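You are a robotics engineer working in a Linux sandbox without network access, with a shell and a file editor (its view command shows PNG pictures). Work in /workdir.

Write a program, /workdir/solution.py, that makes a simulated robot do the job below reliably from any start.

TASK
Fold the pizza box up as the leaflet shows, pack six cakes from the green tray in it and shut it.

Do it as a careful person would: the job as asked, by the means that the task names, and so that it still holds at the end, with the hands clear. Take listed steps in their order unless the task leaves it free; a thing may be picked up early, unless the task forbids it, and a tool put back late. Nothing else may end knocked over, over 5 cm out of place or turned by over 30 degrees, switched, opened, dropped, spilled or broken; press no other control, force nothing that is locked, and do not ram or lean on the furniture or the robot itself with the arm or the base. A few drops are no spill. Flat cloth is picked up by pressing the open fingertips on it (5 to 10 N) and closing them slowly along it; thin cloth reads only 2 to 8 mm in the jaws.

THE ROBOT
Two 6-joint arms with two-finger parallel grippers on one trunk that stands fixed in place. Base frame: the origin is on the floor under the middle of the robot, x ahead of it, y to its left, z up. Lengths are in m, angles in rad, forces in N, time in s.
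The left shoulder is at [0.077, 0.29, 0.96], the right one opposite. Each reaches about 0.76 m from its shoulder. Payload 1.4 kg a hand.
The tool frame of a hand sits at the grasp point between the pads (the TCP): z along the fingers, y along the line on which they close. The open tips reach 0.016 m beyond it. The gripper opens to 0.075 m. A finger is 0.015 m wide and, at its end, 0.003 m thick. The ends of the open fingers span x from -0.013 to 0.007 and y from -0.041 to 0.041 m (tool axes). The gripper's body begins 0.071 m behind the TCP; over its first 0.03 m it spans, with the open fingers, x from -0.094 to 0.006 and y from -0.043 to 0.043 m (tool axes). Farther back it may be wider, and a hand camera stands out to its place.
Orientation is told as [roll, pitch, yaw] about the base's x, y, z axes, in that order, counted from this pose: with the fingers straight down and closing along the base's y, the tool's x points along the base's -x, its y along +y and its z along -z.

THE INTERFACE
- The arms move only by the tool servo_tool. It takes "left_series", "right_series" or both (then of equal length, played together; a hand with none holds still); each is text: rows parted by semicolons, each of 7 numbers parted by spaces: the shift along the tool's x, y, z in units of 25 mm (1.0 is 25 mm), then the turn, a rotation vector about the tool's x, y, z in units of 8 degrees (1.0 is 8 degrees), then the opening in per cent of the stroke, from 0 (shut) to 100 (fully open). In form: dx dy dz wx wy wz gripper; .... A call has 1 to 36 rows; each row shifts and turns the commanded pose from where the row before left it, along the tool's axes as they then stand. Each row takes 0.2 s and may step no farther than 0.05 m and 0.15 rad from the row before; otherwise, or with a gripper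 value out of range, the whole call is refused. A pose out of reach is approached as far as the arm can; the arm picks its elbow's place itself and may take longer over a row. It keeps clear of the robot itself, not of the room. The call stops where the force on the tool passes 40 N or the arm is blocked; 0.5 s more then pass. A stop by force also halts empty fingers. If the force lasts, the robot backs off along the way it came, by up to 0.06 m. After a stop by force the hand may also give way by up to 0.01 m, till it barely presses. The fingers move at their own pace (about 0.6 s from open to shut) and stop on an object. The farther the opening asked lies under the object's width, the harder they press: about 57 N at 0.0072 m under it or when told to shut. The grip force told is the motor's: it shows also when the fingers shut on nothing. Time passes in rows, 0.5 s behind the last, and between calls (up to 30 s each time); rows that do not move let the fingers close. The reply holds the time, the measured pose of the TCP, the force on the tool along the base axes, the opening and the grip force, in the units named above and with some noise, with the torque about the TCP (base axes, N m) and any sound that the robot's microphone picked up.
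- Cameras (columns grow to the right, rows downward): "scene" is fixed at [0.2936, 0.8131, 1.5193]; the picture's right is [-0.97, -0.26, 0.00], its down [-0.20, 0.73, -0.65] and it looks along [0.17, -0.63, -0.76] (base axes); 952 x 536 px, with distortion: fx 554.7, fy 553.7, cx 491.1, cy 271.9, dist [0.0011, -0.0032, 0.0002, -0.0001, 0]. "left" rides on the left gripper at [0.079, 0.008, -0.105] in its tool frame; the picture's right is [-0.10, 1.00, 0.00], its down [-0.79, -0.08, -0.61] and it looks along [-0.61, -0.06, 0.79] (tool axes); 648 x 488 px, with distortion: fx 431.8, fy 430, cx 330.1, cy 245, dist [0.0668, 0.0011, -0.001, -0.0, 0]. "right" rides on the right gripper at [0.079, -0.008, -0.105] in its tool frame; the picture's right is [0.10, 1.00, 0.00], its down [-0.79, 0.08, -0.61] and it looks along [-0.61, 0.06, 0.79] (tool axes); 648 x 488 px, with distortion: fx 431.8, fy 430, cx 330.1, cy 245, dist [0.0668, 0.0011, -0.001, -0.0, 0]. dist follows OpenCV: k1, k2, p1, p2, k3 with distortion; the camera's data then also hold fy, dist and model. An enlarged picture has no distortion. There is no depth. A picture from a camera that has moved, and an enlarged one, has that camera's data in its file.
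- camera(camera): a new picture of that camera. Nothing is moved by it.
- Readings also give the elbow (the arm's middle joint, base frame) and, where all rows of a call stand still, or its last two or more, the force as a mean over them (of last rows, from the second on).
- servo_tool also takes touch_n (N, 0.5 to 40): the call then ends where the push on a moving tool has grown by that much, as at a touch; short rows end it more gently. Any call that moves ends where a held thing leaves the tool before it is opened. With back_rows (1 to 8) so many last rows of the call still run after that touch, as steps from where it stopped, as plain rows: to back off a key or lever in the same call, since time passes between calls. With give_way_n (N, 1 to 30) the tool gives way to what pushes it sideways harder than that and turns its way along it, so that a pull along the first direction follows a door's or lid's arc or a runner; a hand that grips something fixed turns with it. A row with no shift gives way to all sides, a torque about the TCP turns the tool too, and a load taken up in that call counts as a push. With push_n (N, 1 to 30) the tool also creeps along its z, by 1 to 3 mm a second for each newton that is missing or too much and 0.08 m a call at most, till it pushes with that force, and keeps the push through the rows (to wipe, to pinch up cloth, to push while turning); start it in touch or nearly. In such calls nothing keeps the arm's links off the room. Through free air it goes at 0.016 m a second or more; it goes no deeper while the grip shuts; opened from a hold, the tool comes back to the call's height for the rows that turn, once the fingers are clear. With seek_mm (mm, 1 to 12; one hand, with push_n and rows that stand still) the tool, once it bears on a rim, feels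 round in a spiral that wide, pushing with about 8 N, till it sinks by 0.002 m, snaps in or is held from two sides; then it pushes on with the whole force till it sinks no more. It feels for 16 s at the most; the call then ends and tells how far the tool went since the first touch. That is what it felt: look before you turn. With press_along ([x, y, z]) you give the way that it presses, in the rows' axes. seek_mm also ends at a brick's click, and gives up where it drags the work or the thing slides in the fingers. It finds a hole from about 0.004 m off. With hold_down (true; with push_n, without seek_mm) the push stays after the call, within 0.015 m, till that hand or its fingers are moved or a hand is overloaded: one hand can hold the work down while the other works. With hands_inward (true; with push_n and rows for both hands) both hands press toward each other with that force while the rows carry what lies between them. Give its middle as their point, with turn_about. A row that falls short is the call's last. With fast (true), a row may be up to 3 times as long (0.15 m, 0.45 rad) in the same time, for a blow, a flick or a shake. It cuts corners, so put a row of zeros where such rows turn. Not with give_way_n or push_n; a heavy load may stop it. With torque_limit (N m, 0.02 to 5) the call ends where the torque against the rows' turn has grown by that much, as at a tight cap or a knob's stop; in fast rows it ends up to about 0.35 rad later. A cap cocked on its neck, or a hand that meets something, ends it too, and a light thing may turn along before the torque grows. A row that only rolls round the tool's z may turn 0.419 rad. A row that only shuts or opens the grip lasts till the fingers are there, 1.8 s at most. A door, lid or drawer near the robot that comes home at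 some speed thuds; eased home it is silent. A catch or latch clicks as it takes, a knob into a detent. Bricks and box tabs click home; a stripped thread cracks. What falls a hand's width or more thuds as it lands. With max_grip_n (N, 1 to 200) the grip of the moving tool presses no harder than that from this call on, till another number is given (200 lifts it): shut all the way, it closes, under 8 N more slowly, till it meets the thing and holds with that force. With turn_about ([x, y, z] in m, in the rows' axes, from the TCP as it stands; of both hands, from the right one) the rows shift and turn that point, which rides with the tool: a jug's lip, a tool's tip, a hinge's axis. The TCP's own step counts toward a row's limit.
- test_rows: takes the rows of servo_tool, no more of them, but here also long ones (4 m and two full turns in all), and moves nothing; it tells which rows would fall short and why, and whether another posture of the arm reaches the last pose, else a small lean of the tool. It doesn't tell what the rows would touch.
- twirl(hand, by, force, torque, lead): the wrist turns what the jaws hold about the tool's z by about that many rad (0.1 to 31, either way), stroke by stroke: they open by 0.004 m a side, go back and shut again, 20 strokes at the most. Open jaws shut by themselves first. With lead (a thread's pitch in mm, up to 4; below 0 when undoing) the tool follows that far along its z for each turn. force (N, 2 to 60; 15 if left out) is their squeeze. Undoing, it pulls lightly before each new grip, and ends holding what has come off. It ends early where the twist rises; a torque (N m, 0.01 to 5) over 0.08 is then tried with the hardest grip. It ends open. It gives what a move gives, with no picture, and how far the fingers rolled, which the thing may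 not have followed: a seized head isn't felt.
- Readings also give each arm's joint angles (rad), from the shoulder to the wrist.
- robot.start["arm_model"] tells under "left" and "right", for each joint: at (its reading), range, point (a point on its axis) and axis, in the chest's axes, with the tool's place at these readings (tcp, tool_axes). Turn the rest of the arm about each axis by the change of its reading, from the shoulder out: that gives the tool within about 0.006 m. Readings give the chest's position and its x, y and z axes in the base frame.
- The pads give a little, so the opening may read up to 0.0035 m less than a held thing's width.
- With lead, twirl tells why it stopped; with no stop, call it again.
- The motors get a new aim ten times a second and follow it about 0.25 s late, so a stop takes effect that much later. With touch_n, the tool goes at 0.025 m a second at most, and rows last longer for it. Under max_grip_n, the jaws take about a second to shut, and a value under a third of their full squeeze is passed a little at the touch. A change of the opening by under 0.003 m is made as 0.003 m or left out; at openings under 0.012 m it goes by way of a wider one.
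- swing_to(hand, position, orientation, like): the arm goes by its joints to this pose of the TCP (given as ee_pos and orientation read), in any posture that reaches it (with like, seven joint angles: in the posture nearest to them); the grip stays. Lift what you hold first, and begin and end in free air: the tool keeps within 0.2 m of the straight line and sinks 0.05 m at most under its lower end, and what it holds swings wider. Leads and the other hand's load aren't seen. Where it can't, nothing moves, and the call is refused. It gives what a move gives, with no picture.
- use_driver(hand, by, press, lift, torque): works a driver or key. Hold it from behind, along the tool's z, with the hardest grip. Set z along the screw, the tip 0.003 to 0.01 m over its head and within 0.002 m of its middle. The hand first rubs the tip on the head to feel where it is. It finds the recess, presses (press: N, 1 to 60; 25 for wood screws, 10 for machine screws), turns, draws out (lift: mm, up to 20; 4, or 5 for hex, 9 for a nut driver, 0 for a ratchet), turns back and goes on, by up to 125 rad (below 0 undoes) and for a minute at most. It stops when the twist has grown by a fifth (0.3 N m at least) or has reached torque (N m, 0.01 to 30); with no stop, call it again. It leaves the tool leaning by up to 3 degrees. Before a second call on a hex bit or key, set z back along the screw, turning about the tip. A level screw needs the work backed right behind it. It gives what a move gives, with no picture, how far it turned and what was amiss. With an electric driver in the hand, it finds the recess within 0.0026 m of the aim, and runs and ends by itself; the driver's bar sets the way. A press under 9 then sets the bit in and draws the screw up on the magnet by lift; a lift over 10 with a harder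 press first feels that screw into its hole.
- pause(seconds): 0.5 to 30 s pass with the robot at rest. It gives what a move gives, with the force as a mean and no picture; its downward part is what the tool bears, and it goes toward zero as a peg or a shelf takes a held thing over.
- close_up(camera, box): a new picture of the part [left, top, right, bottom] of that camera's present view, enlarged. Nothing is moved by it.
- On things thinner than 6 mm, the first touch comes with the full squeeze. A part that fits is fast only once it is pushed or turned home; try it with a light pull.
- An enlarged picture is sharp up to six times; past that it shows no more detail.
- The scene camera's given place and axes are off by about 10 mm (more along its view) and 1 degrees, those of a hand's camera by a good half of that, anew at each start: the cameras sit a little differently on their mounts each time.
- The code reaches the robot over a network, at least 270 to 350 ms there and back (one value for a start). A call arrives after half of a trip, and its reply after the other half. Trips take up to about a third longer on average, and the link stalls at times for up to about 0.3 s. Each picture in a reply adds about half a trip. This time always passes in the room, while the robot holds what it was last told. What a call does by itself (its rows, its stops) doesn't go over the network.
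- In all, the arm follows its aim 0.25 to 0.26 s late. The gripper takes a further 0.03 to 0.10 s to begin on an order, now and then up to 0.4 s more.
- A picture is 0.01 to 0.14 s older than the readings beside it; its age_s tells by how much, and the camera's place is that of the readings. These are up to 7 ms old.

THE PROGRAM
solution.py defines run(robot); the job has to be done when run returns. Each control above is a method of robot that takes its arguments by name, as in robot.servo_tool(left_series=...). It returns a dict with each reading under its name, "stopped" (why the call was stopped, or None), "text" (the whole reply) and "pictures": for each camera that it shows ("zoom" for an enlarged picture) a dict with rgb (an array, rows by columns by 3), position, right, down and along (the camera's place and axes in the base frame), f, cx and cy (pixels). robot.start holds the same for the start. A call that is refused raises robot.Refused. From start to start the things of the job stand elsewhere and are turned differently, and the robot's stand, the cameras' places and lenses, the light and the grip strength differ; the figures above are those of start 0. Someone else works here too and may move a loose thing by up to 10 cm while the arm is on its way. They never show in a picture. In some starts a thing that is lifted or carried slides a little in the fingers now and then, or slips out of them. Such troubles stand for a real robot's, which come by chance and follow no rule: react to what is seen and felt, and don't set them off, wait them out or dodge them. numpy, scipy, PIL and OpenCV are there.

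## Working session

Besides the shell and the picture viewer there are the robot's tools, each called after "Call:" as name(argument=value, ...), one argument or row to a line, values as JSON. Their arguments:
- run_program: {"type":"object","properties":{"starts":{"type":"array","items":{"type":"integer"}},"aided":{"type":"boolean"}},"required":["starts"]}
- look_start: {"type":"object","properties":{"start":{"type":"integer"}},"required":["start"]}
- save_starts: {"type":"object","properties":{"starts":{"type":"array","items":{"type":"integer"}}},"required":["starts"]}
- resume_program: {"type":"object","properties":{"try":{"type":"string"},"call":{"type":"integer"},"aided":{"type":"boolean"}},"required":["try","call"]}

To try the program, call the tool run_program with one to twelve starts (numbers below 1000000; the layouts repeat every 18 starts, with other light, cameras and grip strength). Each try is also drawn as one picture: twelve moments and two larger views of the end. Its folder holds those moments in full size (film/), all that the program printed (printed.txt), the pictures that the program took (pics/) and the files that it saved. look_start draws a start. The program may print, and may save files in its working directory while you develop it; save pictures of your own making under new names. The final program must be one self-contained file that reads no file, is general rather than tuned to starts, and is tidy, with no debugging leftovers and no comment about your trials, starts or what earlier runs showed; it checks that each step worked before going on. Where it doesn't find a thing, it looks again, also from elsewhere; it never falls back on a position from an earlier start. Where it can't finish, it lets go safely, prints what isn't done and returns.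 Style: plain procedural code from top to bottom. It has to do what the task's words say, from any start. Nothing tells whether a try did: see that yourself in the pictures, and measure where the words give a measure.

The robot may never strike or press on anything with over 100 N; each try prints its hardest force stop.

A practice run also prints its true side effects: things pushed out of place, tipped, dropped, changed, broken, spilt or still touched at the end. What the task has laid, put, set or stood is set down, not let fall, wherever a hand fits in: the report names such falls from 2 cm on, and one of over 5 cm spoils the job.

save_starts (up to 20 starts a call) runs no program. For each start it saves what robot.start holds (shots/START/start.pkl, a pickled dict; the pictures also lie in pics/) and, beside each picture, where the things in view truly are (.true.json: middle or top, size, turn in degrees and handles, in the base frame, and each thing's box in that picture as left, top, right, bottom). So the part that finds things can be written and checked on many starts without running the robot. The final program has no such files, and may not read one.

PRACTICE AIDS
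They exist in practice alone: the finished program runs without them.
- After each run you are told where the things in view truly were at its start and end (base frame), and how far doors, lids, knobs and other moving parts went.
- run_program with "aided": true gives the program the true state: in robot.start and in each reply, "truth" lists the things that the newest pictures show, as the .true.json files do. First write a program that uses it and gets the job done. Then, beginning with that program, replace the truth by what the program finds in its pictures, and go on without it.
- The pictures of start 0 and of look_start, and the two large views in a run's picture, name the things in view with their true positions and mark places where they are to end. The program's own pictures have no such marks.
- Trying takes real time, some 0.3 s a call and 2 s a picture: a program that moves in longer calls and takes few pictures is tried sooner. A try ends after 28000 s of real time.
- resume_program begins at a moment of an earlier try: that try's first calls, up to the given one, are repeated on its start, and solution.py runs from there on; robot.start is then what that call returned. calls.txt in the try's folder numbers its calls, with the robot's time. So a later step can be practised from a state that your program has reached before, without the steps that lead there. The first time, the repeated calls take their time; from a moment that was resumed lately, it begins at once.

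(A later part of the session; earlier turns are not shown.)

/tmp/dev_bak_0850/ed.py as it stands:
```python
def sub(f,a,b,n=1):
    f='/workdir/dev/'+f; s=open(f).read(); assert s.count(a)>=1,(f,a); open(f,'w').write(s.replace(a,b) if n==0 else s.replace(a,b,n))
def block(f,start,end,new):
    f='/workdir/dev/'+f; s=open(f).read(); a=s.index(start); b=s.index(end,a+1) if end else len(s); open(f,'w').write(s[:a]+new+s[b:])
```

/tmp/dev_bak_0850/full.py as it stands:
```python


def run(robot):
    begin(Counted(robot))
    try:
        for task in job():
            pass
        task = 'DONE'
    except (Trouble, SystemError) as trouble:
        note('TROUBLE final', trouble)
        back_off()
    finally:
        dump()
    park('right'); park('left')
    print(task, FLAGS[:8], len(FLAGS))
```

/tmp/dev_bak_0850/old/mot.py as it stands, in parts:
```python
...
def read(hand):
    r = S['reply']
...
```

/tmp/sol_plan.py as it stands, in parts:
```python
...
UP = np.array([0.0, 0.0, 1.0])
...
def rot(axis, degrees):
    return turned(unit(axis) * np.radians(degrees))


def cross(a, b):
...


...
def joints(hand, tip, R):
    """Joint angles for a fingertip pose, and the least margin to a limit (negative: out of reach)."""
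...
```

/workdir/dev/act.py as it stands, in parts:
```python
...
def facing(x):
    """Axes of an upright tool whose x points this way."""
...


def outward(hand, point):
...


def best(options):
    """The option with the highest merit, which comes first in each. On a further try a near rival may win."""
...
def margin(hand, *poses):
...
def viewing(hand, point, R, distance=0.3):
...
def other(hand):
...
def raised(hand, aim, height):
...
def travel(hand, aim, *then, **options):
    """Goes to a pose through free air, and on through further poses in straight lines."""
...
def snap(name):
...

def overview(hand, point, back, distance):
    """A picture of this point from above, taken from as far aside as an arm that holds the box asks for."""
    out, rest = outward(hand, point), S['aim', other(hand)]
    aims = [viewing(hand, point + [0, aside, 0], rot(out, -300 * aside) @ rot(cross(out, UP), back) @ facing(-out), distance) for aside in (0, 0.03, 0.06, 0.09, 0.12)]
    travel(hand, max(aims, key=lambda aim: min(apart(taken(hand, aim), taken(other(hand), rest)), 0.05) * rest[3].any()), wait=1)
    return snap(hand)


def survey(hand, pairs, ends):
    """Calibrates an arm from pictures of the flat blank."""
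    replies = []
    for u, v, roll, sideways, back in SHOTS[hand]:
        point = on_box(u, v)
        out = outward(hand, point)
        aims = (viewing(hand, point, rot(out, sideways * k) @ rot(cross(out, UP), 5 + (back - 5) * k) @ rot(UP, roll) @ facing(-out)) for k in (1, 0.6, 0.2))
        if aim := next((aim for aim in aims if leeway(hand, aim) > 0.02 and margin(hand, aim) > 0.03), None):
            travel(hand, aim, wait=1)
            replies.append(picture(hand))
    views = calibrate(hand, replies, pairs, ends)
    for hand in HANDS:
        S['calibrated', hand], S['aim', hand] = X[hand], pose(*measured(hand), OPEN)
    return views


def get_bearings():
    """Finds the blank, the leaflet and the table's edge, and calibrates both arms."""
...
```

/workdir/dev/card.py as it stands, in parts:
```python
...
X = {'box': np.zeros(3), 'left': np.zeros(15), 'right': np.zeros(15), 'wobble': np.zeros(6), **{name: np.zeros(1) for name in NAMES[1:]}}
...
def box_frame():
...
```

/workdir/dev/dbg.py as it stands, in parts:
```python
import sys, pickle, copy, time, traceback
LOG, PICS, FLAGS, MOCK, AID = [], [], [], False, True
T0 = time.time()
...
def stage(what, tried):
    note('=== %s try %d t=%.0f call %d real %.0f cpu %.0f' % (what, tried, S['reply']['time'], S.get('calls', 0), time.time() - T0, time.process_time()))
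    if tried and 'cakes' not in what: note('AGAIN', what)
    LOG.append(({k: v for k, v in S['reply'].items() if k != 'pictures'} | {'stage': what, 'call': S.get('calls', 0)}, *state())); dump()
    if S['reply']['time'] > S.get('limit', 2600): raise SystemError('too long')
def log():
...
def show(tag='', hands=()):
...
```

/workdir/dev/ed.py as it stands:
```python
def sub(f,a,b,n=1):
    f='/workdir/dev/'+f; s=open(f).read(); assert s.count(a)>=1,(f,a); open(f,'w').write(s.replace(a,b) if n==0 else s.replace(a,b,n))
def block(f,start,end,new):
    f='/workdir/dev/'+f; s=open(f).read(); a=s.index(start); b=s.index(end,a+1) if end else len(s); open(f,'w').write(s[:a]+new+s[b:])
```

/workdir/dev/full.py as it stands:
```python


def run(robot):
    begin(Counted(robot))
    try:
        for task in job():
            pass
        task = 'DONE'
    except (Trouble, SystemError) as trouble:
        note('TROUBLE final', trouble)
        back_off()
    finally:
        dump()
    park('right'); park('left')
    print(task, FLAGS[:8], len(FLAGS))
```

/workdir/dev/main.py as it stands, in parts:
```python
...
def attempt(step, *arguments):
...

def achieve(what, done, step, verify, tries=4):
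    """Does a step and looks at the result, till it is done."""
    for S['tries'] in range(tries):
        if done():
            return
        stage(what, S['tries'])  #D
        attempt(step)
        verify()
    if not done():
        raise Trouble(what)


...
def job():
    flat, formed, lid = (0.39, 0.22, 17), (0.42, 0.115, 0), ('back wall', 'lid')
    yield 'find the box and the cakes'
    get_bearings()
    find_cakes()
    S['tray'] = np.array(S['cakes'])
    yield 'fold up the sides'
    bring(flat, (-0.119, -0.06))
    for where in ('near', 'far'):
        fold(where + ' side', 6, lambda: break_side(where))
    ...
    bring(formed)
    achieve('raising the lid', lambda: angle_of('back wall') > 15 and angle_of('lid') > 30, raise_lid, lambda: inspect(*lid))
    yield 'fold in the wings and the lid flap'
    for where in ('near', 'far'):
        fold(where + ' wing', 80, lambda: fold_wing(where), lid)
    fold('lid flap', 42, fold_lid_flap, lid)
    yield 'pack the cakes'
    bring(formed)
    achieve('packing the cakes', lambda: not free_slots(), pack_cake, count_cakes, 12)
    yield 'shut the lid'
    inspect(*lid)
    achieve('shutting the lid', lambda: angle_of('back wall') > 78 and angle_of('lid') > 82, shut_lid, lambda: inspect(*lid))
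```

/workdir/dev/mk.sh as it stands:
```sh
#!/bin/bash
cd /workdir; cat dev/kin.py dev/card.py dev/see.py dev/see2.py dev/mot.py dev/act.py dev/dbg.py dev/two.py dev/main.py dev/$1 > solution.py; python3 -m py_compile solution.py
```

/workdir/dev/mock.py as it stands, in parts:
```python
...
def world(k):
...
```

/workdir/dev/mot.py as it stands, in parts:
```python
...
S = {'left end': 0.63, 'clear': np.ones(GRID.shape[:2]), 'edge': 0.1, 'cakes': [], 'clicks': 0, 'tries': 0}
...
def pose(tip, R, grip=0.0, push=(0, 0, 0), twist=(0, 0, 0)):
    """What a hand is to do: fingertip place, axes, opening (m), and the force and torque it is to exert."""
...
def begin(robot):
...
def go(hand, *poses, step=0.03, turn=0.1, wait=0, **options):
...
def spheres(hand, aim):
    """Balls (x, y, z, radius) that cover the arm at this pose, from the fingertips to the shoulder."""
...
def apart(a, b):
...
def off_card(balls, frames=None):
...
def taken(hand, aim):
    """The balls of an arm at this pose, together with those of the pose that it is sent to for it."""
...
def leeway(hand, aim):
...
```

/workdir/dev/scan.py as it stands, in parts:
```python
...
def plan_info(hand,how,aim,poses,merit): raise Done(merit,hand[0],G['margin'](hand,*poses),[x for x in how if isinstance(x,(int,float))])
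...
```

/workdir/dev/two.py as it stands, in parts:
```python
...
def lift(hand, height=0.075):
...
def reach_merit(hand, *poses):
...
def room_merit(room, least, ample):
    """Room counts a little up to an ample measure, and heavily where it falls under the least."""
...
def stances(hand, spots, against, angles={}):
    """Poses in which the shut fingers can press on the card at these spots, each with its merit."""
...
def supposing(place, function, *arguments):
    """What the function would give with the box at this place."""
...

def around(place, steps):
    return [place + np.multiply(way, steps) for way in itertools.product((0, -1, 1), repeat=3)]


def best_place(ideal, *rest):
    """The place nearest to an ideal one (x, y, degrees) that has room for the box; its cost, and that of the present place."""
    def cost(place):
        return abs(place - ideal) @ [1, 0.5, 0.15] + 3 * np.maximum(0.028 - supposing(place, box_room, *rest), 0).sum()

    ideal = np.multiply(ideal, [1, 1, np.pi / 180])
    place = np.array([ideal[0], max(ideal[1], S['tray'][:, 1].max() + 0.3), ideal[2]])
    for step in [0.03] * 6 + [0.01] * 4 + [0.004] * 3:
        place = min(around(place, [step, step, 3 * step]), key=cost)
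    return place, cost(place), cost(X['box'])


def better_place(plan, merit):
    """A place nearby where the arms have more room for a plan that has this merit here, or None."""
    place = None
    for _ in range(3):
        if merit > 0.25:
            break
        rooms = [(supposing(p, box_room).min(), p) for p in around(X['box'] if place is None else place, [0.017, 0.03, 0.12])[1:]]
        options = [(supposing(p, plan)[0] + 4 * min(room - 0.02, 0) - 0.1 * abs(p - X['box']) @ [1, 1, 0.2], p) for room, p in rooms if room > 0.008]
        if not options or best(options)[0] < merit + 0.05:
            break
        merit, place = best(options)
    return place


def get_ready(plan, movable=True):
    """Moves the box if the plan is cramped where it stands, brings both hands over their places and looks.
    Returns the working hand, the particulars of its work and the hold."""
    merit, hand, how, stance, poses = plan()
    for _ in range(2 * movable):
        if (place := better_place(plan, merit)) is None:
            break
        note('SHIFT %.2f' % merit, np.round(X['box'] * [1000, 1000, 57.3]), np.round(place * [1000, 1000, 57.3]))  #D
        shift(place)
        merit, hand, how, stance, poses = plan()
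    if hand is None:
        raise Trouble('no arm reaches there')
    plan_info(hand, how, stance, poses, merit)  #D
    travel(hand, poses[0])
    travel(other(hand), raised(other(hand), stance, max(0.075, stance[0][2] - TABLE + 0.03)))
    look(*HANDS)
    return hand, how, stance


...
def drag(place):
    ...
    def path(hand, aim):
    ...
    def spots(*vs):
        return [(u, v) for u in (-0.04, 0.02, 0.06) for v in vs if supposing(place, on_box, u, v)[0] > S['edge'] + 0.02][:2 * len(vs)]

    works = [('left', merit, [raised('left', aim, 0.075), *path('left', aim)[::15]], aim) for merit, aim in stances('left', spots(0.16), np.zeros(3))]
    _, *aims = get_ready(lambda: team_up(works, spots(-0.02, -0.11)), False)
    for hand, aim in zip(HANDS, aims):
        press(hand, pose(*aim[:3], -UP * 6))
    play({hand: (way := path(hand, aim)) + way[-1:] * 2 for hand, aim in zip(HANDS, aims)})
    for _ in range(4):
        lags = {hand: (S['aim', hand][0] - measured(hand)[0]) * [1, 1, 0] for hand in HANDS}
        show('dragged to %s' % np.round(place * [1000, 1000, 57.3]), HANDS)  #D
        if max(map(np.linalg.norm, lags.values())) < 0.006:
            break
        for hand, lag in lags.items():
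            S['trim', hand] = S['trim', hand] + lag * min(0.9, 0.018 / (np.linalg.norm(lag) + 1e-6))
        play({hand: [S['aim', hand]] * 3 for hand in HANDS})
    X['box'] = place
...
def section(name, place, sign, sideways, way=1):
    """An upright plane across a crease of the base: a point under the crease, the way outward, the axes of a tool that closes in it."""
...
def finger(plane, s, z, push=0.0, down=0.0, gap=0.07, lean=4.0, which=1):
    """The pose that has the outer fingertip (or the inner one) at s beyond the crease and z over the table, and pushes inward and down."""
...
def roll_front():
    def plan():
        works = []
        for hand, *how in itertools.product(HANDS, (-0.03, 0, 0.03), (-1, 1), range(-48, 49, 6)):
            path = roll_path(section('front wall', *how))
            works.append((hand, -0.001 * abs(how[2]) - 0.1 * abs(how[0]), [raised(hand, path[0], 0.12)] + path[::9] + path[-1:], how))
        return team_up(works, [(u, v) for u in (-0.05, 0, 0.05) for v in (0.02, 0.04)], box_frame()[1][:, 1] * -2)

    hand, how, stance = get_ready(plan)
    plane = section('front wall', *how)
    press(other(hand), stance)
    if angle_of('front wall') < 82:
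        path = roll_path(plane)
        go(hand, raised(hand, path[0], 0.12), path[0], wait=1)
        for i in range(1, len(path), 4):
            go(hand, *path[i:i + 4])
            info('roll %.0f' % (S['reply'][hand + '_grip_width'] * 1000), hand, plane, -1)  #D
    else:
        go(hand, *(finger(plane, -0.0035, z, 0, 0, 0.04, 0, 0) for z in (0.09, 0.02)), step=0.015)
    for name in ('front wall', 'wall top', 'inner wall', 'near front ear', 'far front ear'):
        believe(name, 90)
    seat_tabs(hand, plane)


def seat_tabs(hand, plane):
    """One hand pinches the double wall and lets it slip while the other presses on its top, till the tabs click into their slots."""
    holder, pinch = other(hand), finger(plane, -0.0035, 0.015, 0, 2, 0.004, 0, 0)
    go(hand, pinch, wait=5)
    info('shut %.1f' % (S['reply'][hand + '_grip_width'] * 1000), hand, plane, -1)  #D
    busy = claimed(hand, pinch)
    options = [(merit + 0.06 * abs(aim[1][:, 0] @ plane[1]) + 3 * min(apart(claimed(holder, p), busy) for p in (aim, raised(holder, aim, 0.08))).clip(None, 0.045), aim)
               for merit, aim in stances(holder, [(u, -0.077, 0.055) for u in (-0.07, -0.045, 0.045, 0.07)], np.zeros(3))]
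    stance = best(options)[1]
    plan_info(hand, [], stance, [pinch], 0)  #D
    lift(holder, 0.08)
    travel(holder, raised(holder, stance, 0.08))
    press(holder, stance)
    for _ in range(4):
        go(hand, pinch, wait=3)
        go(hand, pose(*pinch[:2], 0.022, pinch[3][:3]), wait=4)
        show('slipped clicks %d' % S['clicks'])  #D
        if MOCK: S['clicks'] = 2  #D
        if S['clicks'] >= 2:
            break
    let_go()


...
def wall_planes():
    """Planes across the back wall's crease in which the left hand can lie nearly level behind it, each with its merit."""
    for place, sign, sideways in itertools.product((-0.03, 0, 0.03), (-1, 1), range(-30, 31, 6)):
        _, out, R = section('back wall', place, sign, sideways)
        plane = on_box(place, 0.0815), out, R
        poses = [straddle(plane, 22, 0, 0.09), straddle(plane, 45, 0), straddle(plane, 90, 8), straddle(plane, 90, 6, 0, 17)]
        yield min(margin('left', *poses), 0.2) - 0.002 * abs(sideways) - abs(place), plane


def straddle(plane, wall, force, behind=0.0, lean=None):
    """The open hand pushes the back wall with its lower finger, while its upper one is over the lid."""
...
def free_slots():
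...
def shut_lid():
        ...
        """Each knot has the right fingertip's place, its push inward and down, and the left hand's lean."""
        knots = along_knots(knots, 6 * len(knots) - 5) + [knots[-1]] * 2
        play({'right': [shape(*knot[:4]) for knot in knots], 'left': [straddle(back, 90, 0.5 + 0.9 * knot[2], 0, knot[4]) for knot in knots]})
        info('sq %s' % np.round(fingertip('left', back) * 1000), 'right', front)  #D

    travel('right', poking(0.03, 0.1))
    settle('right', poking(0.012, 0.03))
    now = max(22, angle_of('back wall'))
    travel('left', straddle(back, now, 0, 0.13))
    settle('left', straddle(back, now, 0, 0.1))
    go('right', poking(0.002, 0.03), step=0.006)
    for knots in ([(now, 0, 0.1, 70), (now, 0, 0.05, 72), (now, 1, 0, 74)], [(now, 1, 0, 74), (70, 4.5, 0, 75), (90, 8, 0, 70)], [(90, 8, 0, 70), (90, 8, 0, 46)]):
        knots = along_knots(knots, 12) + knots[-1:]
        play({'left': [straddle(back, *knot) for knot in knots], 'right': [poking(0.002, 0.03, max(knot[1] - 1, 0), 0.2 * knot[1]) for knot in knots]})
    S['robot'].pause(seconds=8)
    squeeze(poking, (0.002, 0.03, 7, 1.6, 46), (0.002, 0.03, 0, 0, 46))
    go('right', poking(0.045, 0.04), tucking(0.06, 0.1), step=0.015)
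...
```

```bash
cd /workdir && python3 - <<'EOF'
exec(open('/workdir/dev/ed.py').read())
block('two.py','def better_place(','def get_ready(','''def better_place(plan, merit):
    """A place nearby where the arms have more room for a plan that has this merit here, or None."""
    place, worth = X['box'], merit
    for _ in range(6 * (merit < 0.25)):
        rooms = [(supposing(p, box_room).min(), p) for p in around(place, [0.01, 0.03, 0.07])[1:]]
        options = [(supposing(p, plan)[0] + 4 * min(room - 0.02, 0) - 0.1 * abs(p - X['box']) @ [1, 1, 0.2], p) for room, p in rooms if room > 0.008]
        if worth > 0.3 or (option := best(options + [(worth + 0.01, None)]))[1] is None:
            break
        worth, place = option
    return place if worth > merit + 0.05 else None


''')
block('two.py','def seat_tabs(','    lift(holder, 0.08)','''def seat_tabs(hand, place, sign, sideways):
    """One hand pinches the double wall and lets it slip while the other presses on its top, till the tabs click into their slots."""
    def pinching(place, sideways):
        return finger(section('front wall', place, sign, sideways), -0.0035, 0.015, 0, 2, 0.004, 0, 0)

    holder, options = other(hand), []
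    holds = [(merit + 0.06 * abs(aim[1][:, 0] @ box_frame()[1][:, 1]), aim, np.vstack([taken(holder, p) for p in (aim, raised(holder, aim, 0.1))]))
             for merit, aim in stances(holder, [(u, -0.077, 0.055) for u in (-0.07, -0.045, 0.045, 0.07)], np.zeros(3))]
    for u, lean in itertools.product((-0.03, 0, 0.03), range(-42, 43, 6)):
        pinch = pinching(u, lean)
        busy = np.vstack([taken(hand, p) for p in (pinch, raised(hand, pinch, 0.075))])
        worth = reach_merit(hand, pinch) + room_merit(leeway(hand, pinch), 0.008, 0.022) - 0.3 * abs(u) - 0.3 * abs(u - place) - 0.001 * abs(lean - sideways)
        options += [(worth + merit + room_merit(apart(balls, busy), 0.028, 0.045), aim, pinch) for merit, aim, balls in holds]
    _, stance, pinch = best(options)
    go(hand, pinching(place, sideways), wait=2)
    go(hand, pose(*pinching(place, sideways)[:2], 0.018), pose(*pinch[:2], 0.018), step=0.01)
    go(hand, pinch, wait=5)
    show('shut', [hand])  #D
    plan_info(hand, [], stance, [pinch], 0)  #D
''')
sub('two.py',"    seat_tabs(hand, plane)\n","    seat_tabs(hand, *how)\n")
EOF
sh dev/mk.sh full.py && cat > /tmp/sl.py <<'EOF'
import sys,itertools,io,contextlib; sys.path.insert(0,'/workdir/dev')
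import numpy as np, mock
G,r=mock.world(4); globals().update(G)
with contextlib.redirect_stdout(io.StringIO()):
    begin(r); get_bearings()
for x,y,yaw in itertools.product((.38,.42,.46),(.115,.17,.22),(-20,-10,0,10)):
    X['box']=np.array([x,y,np.radians(yaw)])
    m,plane=best(wall_planes())
    P=[straddle(plane,22,0,b) for b in (.13,.1,.05)]+[straddle(plane,45,0),straddle(plane,90,8),straddle(plane,90,6,0,17),straddle(plane,90,0,.09,55)]
    fronts = [section('front wall', 0, sign, sideways) for sign in (-1, 1) for sideways in range(-30, 31, 6)]
    f=max((min(margin('right', finger(plane_, -0.04, 0.125, 0, 0, 0, 38), *(finger(plane_, s, z, 0, 0, 0.036, 61) for s, z in ((0, 0.02), (0.025, 0.1)))), 0.2) - 0.2 * abs(plane_[2][2, 0]),np.degrees(np.arcsin(plane_[2][2,0]))) for plane_ in fronts)
    print(x,y,yaw,'%.2f'%m,'side %.0f'%np.degrees(np.arcsin(plane[2][2,0])),np.round([margin('left',p) for p in P],2),np.round(joints('left',*P[0][:2])[0],2),'front %.2f %.0f'%f)
EOF
python3 /tmp/sl.py
```

```text
0.38 0.115 -20 0.13 side -30 [-0.05  0.18  0.33  0.22  0.19  0.63  0.48] [ 0.48  1.25  0.95  1.58 -1.14  0.89] front 0.20 0
0.38 0.115 -10 0.16 side -18 [-0.05  0.13  0.4   0.26  0.22  0.8   0.55] [ 0.53  1.17  1.13  1.58 -1.05  0.93] front 0.20 0
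0.38 0.115 0 0.18 side -12 [0.11 0.29 0.4  0.25 0.22 0.85 0.57] [ 0.61  1.01  1.45  1.41 -1.03  0.89] front 0.20 0
0.38 0.115 10 0.20 side 0 [0.11 0.26 0.44 0.28 0.23 1.   0.6 ] [ 0.65  0.96  1.6   1.41 -0.96  0.92] front 0.20 0
0.38 0.17 -20 -0.15 side 24 [-0.21 -0.06  0.08  0.09  0.04 -0.07  0.02] [ 0.72  1.19  1.21  1.73 -0.87 -1.87] front 0.20 0
0.38 0.17 -10 0.13 side -30 [0.   0.21 0.34 0.22 0.19 0.52 0.49] [ 0.69  1.15  1.15  1.52 -1.12  0.95] front 0.20 0
0.38 0.17 0 0.16 side -18 [-0.01  0.17  0.41  0.27  0.22  0.68  0.56] [ 0.74  1.09  1.29  1.53 -1.02  0.98] front 0.20 0
0.38 0.17 10 0.19 side -6 [0.   0.15 0.43 0.31 0.25 0.85 0.6 ] [ 0.79  1.03  1.45  1.52 -0.94  1.  ] front 0.20 0
0.38 0.22 -20 -0.15 side 30 [-0.33 -0.15  0.09  0.1   0.06  0.05  0.04] [ 0.76  1.33  0.92  1.86 -0.93 -1.87] front 0.20 0
0.38 0.22 -10 -0.09 side -30 [-0.34 -0.1   0.23  0.28  0.23  0.53  0.51] [ 0.77  1.39  0.69  1.87 -1.06  1.08] front 0.20 0
0.38 0.22 0 0.13 side -30 [0.04 0.23 0.35 0.23 0.19 0.45 0.49] [ 0.88  1.1   1.28  1.48 -1.1   0.98] front 0.20 0
0.38 0.22 10 0.16 side -18 [0.03 0.19 0.42 0.27 0.22 0.61 0.56] [ 0.94  1.04  1.41  1.5  -1.01  1.01] front 0.18 -6
0.42 0.115 -20 0.11 side -30 [-0.3   0.08  0.32  0.21  0.19  0.8   0.48] [ 0.44  1.54  0.34  1.83 -1.16  0.82] front 0.20 0
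0.42 0.115 -10 0.15 side -24 [0.08 0.31 0.34 0.23 0.21 0.85 0.52] [ 0.51  1.18  1.06  1.45 -1.14  0.76] front 0.20 0
0.42 0.115 0 0.18 side -12 [0.06 0.25 0.38 0.25 0.22 1.03 0.56] [ 0.55  1.11  1.23  1.46 -1.07  0.81] front 0.20 0
0.42 0.115 10 0.20 side 0 [0.07 0.23 0.42 0.26 0.23 0.92 0.59] [ 0.59  1.04  1.4   1.45 -1.    0.84] front 0.20 0
0.42 0.17 -20 -0.18 side 24 [-0.32 -0.14  0.01  0.02 -0.04 -0.1  -0.06] [ 0.66  1.32  0.93  1.84 -0.92 -1.92] front 0.20 0
0.42 0.17 -10 0.13 side -30 [-0.05  0.2   0.33  0.21  0.19  0.69  0.48] [ 0.63  1.27  0.89  1.58 -1.15  0.85] front 0.20 0
0.42 0.17 0 0.16 side -18 [-0.05  0.14  0.39  0.25  0.21  0.86  0.55] [ 0.68  1.19  1.07  1.58 -1.07  0.89] front 0.20 0
0.42 0.17 10 0.18 side -12 [0.13 0.31 0.39 0.25 0.22 0.91 0.56] [ 0.75  1.02  1.41  1.4  -1.05  0.85] front 0.18 -6
0.42 0.22 -20 -0.24 side 30 [-0.55 -0.25  0.01  0.01 -0.04 -0.   -0.05] [ 0.7   1.57  0.42  2.07 -0.98 -1.93] front 0.20 0
0.42 0.22 -10 -0.16 side -30 [-0.5  -0.19  0.22  0.25  0.21  0.69  0.5 ] [ 0.71  1.6   0.24  2.03 -1.1   1.  ] front 0.20 0
0.42 0.22 0 0.13 side -30 [0.06 0.28 0.33 0.21 0.19 0.61 0.48] [ 0.81  1.17  1.11  1.47 -1.15  0.86] front 0.18 -6
0.42 0.22 10 0.16 side -18 [0.03 0.22 0.39 0.25 0.21 0.78 0.55] [ 0.86  1.1   1.26  1.49 -1.06  0.91] front 0.16 -12
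0.46 0.115 -20 -0.04 side -30 [-0.36 -0.06  0.33  0.22  0.19  0.85  0.48] [ 0.45  1.59  0.24  1.9  -1.15  0.83] front 0.20 0
0.46 0.115 -10 0.15 side -24 [-0.04  0.25  0.33  0.23  0.22  1.03  0.52] [ 0.47  1.36  0.68  1.57 -1.16  0.67] front 0.20 0
0.46 0.115 0 0.18 side -12 [-0.02  0.19  0.37  0.25  0.22  1.08  0.56] [ 0.51  1.24  0.94  1.55 -1.09  0.73] front 0.20 0
0.46 0.115 10 0.20 side 0 [0.   0.17 0.4  0.26 0.23 0.83 0.58] [ 0.54  1.15  1.17  1.52 -1.04  0.77] front 0.17 -6
0.46 0.17 -20 -0.27 side 24 [-0.63 -0.26 -0.05 -0.05 -0.11 -0.12 -0.13] [ 0.61  1.64  0.24  2.16 -0.96 -1.97] front 0.20 0
0.46 0.17 -10 0.14 side -30 [-0.29  0.15  0.32  0.21  0.2   0.86  0.48] [ 0.58  1.58  0.24  1.82 -1.17  0.75] front 0.20 0
0.46 0.17 0 0.15 side -24 [0.15 0.36 0.33 0.23 0.23 0.91 0.52] [ 0.65  1.18  1.06  1.38 -1.16  0.68] front 0.18 -6
0.46 0.17 10 0.18 side -12 [0.12 0.32 0.37 0.24 0.23 1.09 0.56] [ 0.69  1.1   1.23  1.41 -1.09  0.75] front 0.14 -12
0.46 0.22 -20 -0.37 side 30 [-0.64 -0.37 -0.01  0.03 -0.02  0.02 -0.05] [ 0.7   1.65  0.24  2.17 -0.98 -1.93] front 0.20 0
0.46 0.22 -10 -0.26 side 24 [-0.29 -0.1  -0.08 -0.09 -0.18 -0.18 -0.16] [ 0.77  1.33  0.89  1.82 -0.96 -1.98] front 0.18 -6
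0.46 0.22 0 0.14 side -30 [0.06 0.32 0.31 0.21 0.21 0.78 0.49] [ 0.75  1.26  0.9   1.47 -1.18  0.73] front 0.14 -18
0.46 0.22 10 0.16 side -18 [0.03 0.24 0.36 0.24 0.22 0.96 0.54] [ 0.8   1.18  1.08  1.49 -1.1   0.79] front 0.12 -24
```

```bash
cd /workdir && python3 - <<'EOF'
exec(open('/workdir/dev/ed.py').read())
block('act.py','def overview(','def survey(','''def overview(hand, point, back, distance):
    """A picture of this point from above, taken from farther off where the card is in the way, or an arm that holds it."""
    def merit(aim):
        return min(apart(taken(hand, aim), taken(other(hand), rest)), 0.05) * rest[3].any() + min(off_card(spheres(hand, aim)), 0.03) + min(margin(hand, aim), 0)

    out, rest = outward(hand, point), S['aim', other(hand)]
    travel(hand, max((viewing(hand, point + [0, aside, 0], rot(out, -300 * aside) @ rot(cross(out, UP), back) @ facing(-out), distance + more)
                      for aside in (0, 0.03, 0.06, 0.09, 0.12) for more in (0, 0.025, 0.05, 0.075)), key=merit), wait=1)
    return snap(hand)


''')
sub('two.py',"travel('left', straddle(back, now, 0, 0.13))","travel('left', straddle(back, now, 0, 0.12, 58))")
sub('two.py',"straddle(plane, 22, 0, 0.09)","straddle(plane, 22, 0, 0.1)")
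sub('main.py',"(0.42, 0.115, 0), ('back","(0.42, 0.115, 6), ('back")
EOF
sh dev/mk.sh full.py && time OMP_NUM_THREADS=1 python3 dev/mock.py '17,14,4,8,11,15'
```

```text
17 t=1511 calls 496 pics 85: near side: SHIFT -0.02 [360. 220.  11.] [350. 190.   7.]  ; near side: ROOM l -2 feel_table; near side: ROOM l 3 catch_edge; near side: ROOM l 1 break_side; near side: ROOM l 1 let_go; near side: ROOM l 1 travel; far side: SHIFT -0.12 [350. 190.   7.] [360. 220.  11.]  ; far side: ROOM l 1 travel; far side: ROOM r -11 feel_table; far side: ROOM r -5 catch_edge; far side: ROOM r -3 break_side; far side: ROOM r -3 let_go; near side: ROOM r -7 feel_table; near side: ROOM r 0 raise_flap; far side: SHIFT -0.15 [360. 220.  11.] [340. 160.   3.]  ; far front ear: SHIFT -0.32 [390. 220.  14.] [380. 160.   6.]  ; far back ear: SHIFT -0.27 [380. 160.   6.] [360. 100.   6.]  ; lid flap: REACH l -8 bend_tab
14 t=1461 calls 464 pics 79: near side: ROOM l 4 feel_table; near side: ROOM l 5 break_side; near side: ROOM l 5 let_go; near side: ROOM l 0 travel; far side: SHIFT 0.10 [360. 220.   6.] [370. 250.  10.]  ; far side: ROOM l 1 travel; far side: ROOM r -3 feel_table; far side: ROOM r 3 catch_edge; far side: ROOM r 3 break_side; far side: ROOM r 3 let_go; near side: ROOM r -2 feel_table; near side: ROOM r 6 raise_flap; far front ear: SHIFT -0.32 [390. 220.  10.] [360. 280.  -2.]  ; rolling over the front: SHIFT 0.23 [360. 280.  -2.] [360. 250.  -2.]  ; rolling over the front: REACH r 0 roll_front
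4 t=1296 calls 419 pics 73: 
Still running in the background as job /tmp/bash_jobs.1000/74ea33edb99d (pid 12286).
```

```bash
cd /workdir && cat /tmp/bash_jobs.1000/74ea33edb99d/stdout | tail -4; grep -v '^  !' /tmp/mock/17.txt | head -14; OMP_NUM_THREADS=1 python3 dev/scan.py 17 '.36,.37,.38' '.16,.19,.22' '7.5,11.3,15.3' bf 0.0
```

```text
4 t=1296 calls 419 pics 73: 
8 t=1327 calls 422 pics 73: rolling over the front: LOW r 19 roll_front; rolling over the front: LOW r 18 seat_tabs
11 t=1288 calls 419 pics 73: 
15 t=1324 calls 420 pics 73: rolling over the front: LOW r 19 roll_front; rolling over the front: LOW r 18 seat_tabs
=== bring [360. 220.  11.] 0.228 -> 0.094 try 0 t=70 call 34 real 5 cpu 5
plan 0.65 left [0.0] room54/56 m0.31 | hold [ 20 -20] lean15 m0.30 apart92 card19 F-16
=== folding the near side try 0 t=111 call 49 real 8 cpu 8
SHIFT -0.02 [360. 220.  11.] [350. 190.   7.]
plan 0.69 left [0.0] room78/79 m0.50 | hold [ -40 -110] lean0 m0.37 apart75 card21 F-18
plan 0.38 left [-0.045, -1.0, 0.0, -1.0] room12/31 m0.26 | hold [-119  -60] lean31 m1.19 apart65 card22 F-16
broken r254
=== folding the far side try 0 t=201 call 81 real 55 cpu 55
SHIFT -0.12 [350. 190.   7.] [360. 220.  11.]
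plan 0.69 left [0.0] room77/61 m0.38 | hold [ -40 -110] lean0 m0.41 apart120 card21 F-18
plan 0.21 right [-0.045, -1.0, -36.0, -1.0] room2/26 m0.69 | hold [119 -10] lean31 m1.04 apart48 card22 F-17
broken r254
=== folding the near side try 0 t=286 call 113 real 116 cpu 116
plan 0.26 right [-0.045, -1.0, -42.0] room4/40 m0.92 | hold [ 55 -10] lean33 m0.97 apart50 card18 F-18
0.36 0.16   7 room[ 19.  52. 137.] | bf  0.11 l  6
0.36 0.16  11 room[  8.  56. 134.] | bf  0.21 r-36
0.36 0.16  15 room[  0.  54. 130.] | bf  0.33 r-36
0.36 0.19   7 room[ 14.  81. 137.] | bf  0.11 l  0
0.36 0.19  11 room[  8.  86. 134.] | bf  0.21 r-36
0.36 0.19  15 room[  0.  83. 130.] | bf  0.32 r-36
0.36 0.22   7 room[  8. 111. 137.] | bf  0.10 l  0
0.36 0.22  11 room[ 12. 116. 134.] | bf  0.21 r-36
0.36 0.22  15 room[  0. 113. 130.] | bf  0.33 r-36
0.37 0.16   7 room[  9.  50. 147.] | bf  0.32 r-36
0.37 0.16  11 room[ 15.  55. 144.] | bf  0.34 r-30
0.37 0.16  15 room[  3.  53. 140.] | bf  0.35 r-30
0.37 0.19   7 room[  4.  80. 147.] | bf  0.31 r-36
0.37 0.19  11 room[  8.  84. 144.] | bf  0.34 r-36
0.37 0.19  15 room[  3.  83. 140.] | bf  0.35 r-36
0.37 0.22  11 room[  1. 114. 144.] | bf  0.33 r-36
0.37 0.22  15 room[  1. 112. 140.] | bf  0.35 r-36
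0.38 0.16  11 room[  5.  53. 154.] | bf  0.36 r-30
0.38 0.16  15 room[  7.  51. 150.] | bf  0.36 r-30
```

```bash
cd /workdir && python3 - <<'EOF'
exec(open('/workdir/dev/ed.py').read())
block('two.py','def around(','def best_place(','')
sub('two.py',"min(around(place, [step, step, 3 * step]), key=cost)","min((place + np.multiply(way, [step, step, 3 * step]) for way in itertools.product((0, -1, 1), repeat=3)), key=cost)")
block('two.py','def better_place(','def get_ready(','''def better_place(plan, merit):
    """A place nearby where the arms have more room for a plan that has this merit here, or None."""
    def cost(place):
        return 0.2 * abs(place - X['box']) @ [1, 1, 0.2] + np.interp(supposing(place, box_room).min(), [-0.1, 0.004, 0.02], [5, 0.06, 0])

    places = X['box'] + np.array(list(itertools.product(range(-4, 5), range(-2, 3), range(-3, 4)))) * [0.01, 0.03, 0.07]
    worth, found = merit + 0.05, None
    for place in sorted(places, key=cost)[:100] if merit < 0.25 else []:
        if (value := supposing(place, plan)[0] - cost(place)) > worth:
            worth, found = value, place
        if found is not None and worth > 0.33 - cost(place):
            break
    return found


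''')
EOF
sh dev/mk.sh full.py && time OMP_NUM_THREADS=1 python3 dev/mock.py '17,14'; grep -v '^  !' /tmp/mock/17.txt | head -44
```

```text
17 t=1565 calls 510 pics 87: near side: SHIFT -0.02 [360. 220.  11.] [340. 220.   3.]  ; near side: ROOM l -6 travel; near side: TIGHT route r -12  ; near side: ROOM r 3 travel; far side: SHIFT -0.27 [340. 220.   3.] [370. 160.  11.]  ; far side: ROOM l -5 travel; far side: ROOM r -3 feel_table; far side: ROOM r 3 catch_edge; far side: ROOM r 2 break_side; far side: ROOM r 2 let_go; near side: ROOM r -2 feel_table; near side: ROOM r 5 raise_flap; far side: SHIFT -0.04 [370. 160.  11.] [350. 160.   3.]  ; far front ear: SHIFT -0.32 [390. 220.  14.] [350. 220.   6.]  ; far front ear: ROOM r -11 drag; near back ear: SHIFT 0.07 [350. 220.   6.] [370. 220.   6.]  ; far back ear: SHIFT 0.02 [370. 220.   6.] [350. 220.   6.]  ; lid flap: REACH l -8 bend_tab
14 t=1447 calls 472 pics 81: near side: ROOM l 4 feel_table; near side: ROOM l 5 break_side; near side: ROOM l 5 let_go; near side: ROOM l 0 travel; far side: SHIFT 0.10 [360. 220.   6.] [380. 220.  -2.]  ; far side: ROOM l 1 travel; far side: ROOM l -1 feel_table; far side: ROOM l 7 catch_edge; far side: ROOM l 0 break_side; far side: ROOM l 0 let_go; near side: ROOM r -2 feel_table; near side: ROOM r 6 raise_flap; far side: SHIFT 0.02 [380. 220.  -2.] [350. 220.  -2.]  ; far front ear: SHIFT -0.32 [390. 220.  10.] [350. 220.   6.]  ; near back ear: SHIFT 0.04 [350. 220.   6.] [370. 220.   6.]  
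=== bring [360. 220.  11.] 0.228 -> 0.094 try 0 t=70 call 34 real 5 cpu 5
plan 0.65 left [0.0] room54/56 m0.31 | hold [ 20 -20] lean15 m0.30 apart92 card19 F-16
=== folding the near side try 0 t=111 call 49 real 7 cpu 8
SHIFT -0.02 [360. 220.  11.] [340. 220.   3.]
plan 0.69 left [0.0] room80/79 m0.46 | hold [ -40 -110] lean0 m0.37 apart111 card21 F-18
plan 0.38 left [-0.045, -1.0, 0.0, -1.0] room20/21 m0.32 | hold [-119  -60] lean31 m1.05 apart59 card22 F-15
broken r254
TIGHT route right -12
=== folding the far side try 0 t=201 call 81 real 16 cpu 16
SHIFT -0.27 [340. 220.   3.] [370. 160.  11.]
plan 0.69 left [0.0] room39/41 m0.70 | hold [ -40 -110] lean0 m0.41 apart69 card21 F-18
plan 0.34 right [-0.045, -1.0, -30.0, -1.0] room9/30 m0.84 | hold [119 -10] lean31 m1.16 apart51 card22 F-16
broken r254
=== folding the near side try 0 t=284 call 113 real 102 cpu 102
plan 0.36 right [-0.045, -1.0, -30.0] room9/37 m0.96 | hold [ 55 -10] lean33 m0.97 apart48 card18 F-18
=== folding the far side try 0 t=336 call 133 real 106 cpu 106
SHIFT -0.04 [370. 160.  11.] [350. 160.   3.]
plan 0.69 left [0.0] room78/94 m0.46 | hold [ -40 -110] lean0 m0.41 apart105 card21 F-18
plan 0.34 right [-0.015, 1.0, 42.0] room24/63 m0.07 | hold [-55  15] lean21 m0.49 apart49 card14 F-18
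=== bring [390. 220.  14.] 0.106 -> 0.009 try 0 t=428 call 168 real 124 cpu 124
plan 0.69 left [0.0] room82/94 m0.77 | hold [  20 -110] lean0 m0.30 apart139 card21 F-18
=== folding the near front ear try 0 t=464 call 183 real 126 cpu 126
plan 0.41 left ['near front ear', 0.0, 140.0, 0.0] room46/44 m0.51 | hold [  30 -170] lean40 m0.37 apart52 card13 F-15
=== folding the far front ear try 0 t=525 call 204 real 128 cpu 127
SHIFT -0.32 [390. 220.  14.] [350. 220.   6.]
plan 0.66 left [0.0] room34/40 m0.69 | hold [-40 -20] lean21 m0.28 apart72 card16 F-13
plan 0.37 left ['far front ear', 0.0, 140.0, 0.0] room17/22 m0.08 | hold [ -70 -170] lean21 m1.06 apart65 card17 F-18
=== folding the front wall try 0 t=628 call 240 real 169 cpu 168
plan 0.38 left ['far', 0.055, 1.0, 30.0] room16/35 m0.15 | hold [  0 -99] lean21 m0.32 apart88 card21 F-18
=== folding the front wall try 0 t=671 call 256 real 171 cpu 170
plan 0.40 right [0.0, 1.0, 24.0] room46/41 m0.20 | hold [15 25] lean30 m0.87 apart54 card15 F-18
=== rolling over the front wall try 0 t=712 call 271 real 174 cpu 174
plan 0.38 right [0.03, 1.0, 42.0] room33/63 m0.28 | hold [50 40] lean33 m0.97 apart50 card18 F-18
plan 0.00 right [] room16/34 m0.67 | hold [ 70 -77] lean30 m0.56 apart36 card18 F-18
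=== folding the near back ear try 0 t=789 call 306 real 183 cpu 183
SHIFT 0.07 [350. 220.   6.] [370. 220.   6.]
plan 0.36 left ['near back ear', 12.0, 156.0, 0.0] room14/78 m0.40 | hold [ 40 -77] lean48 m0.47 apart92 card15 F-13
=== folding the far back ear try 0 t=881 call 340 real 195 cpu 194
SHIFT 0.02 [370. 220.   6.] [350. 220.   6.]
plan 0.37 left ['far back ear', 0.0, 156.0, 0.0] room9/27 m0.28 | hold [-80 -77] lean21 m0.67 apart47 card20 F-18
=== bring [414. 117.  19.] 0.132 -> 0.040 try 0 t=974 call 374 real 210 cpu 209
=== raising the lid try 0 t=1008 call 388 real 211 cpu 210
plan 0.34 left [0.015, -1.0, -18.0, 1.0] room27/24 m0.25 | hold [-40   5] lean40 m1.08 apart85 card6 F-11
=== folding the near wing try 0 t=1080 call 413 real 214 cpu 213
real	4m12.252s
user	7m50.502s
sys	0m0.824s
```

```bash
cd /workdir && python3 - <<'EOF'
exec(open('/workdir/dev/ed.py').read())
sub('main.py',"""        attempt(step)
        verify()
""","""        attempt(step)
        if not attempt(verify):
            verify()
""")
sub('main.py',"def achieve(what, done, step, verify, tries=4):","def achieve(what, done, step, verify):")
sub('main.py',"in range(tries):","in range(4):")
sub('main.py',"""    achieve('packing the cakes', lambda: not free_slots(), pack_cake, count_cakes, 12)
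""","""    for left in range(5, -1, -1):
        achieve('packing the cakes', lambda: len(free_slots()) <= left, pack_cake, count_cakes)
""")
sub('dbg.py',"False, True","False, False")
sub('dbg.py',"S.get('limit', 2600)","S.get('limit', 3300)")
sub('dbg.py',"if tried and 'cakes' not in what:","if tried:")
EOF
sh dev/mk.sh full.py && OMP_NUM_THREADS=1 python3 dev/mock.py '3,13' && rm -rf /tmp/dev_bak_076 && cp -r dev /tmp/dev_bak_076
```

```text
3 t=1315 calls 421 pics 73: 
13 t=1309 calls 419 pics 73: packing the cakes: ROOM r 5 settle
```

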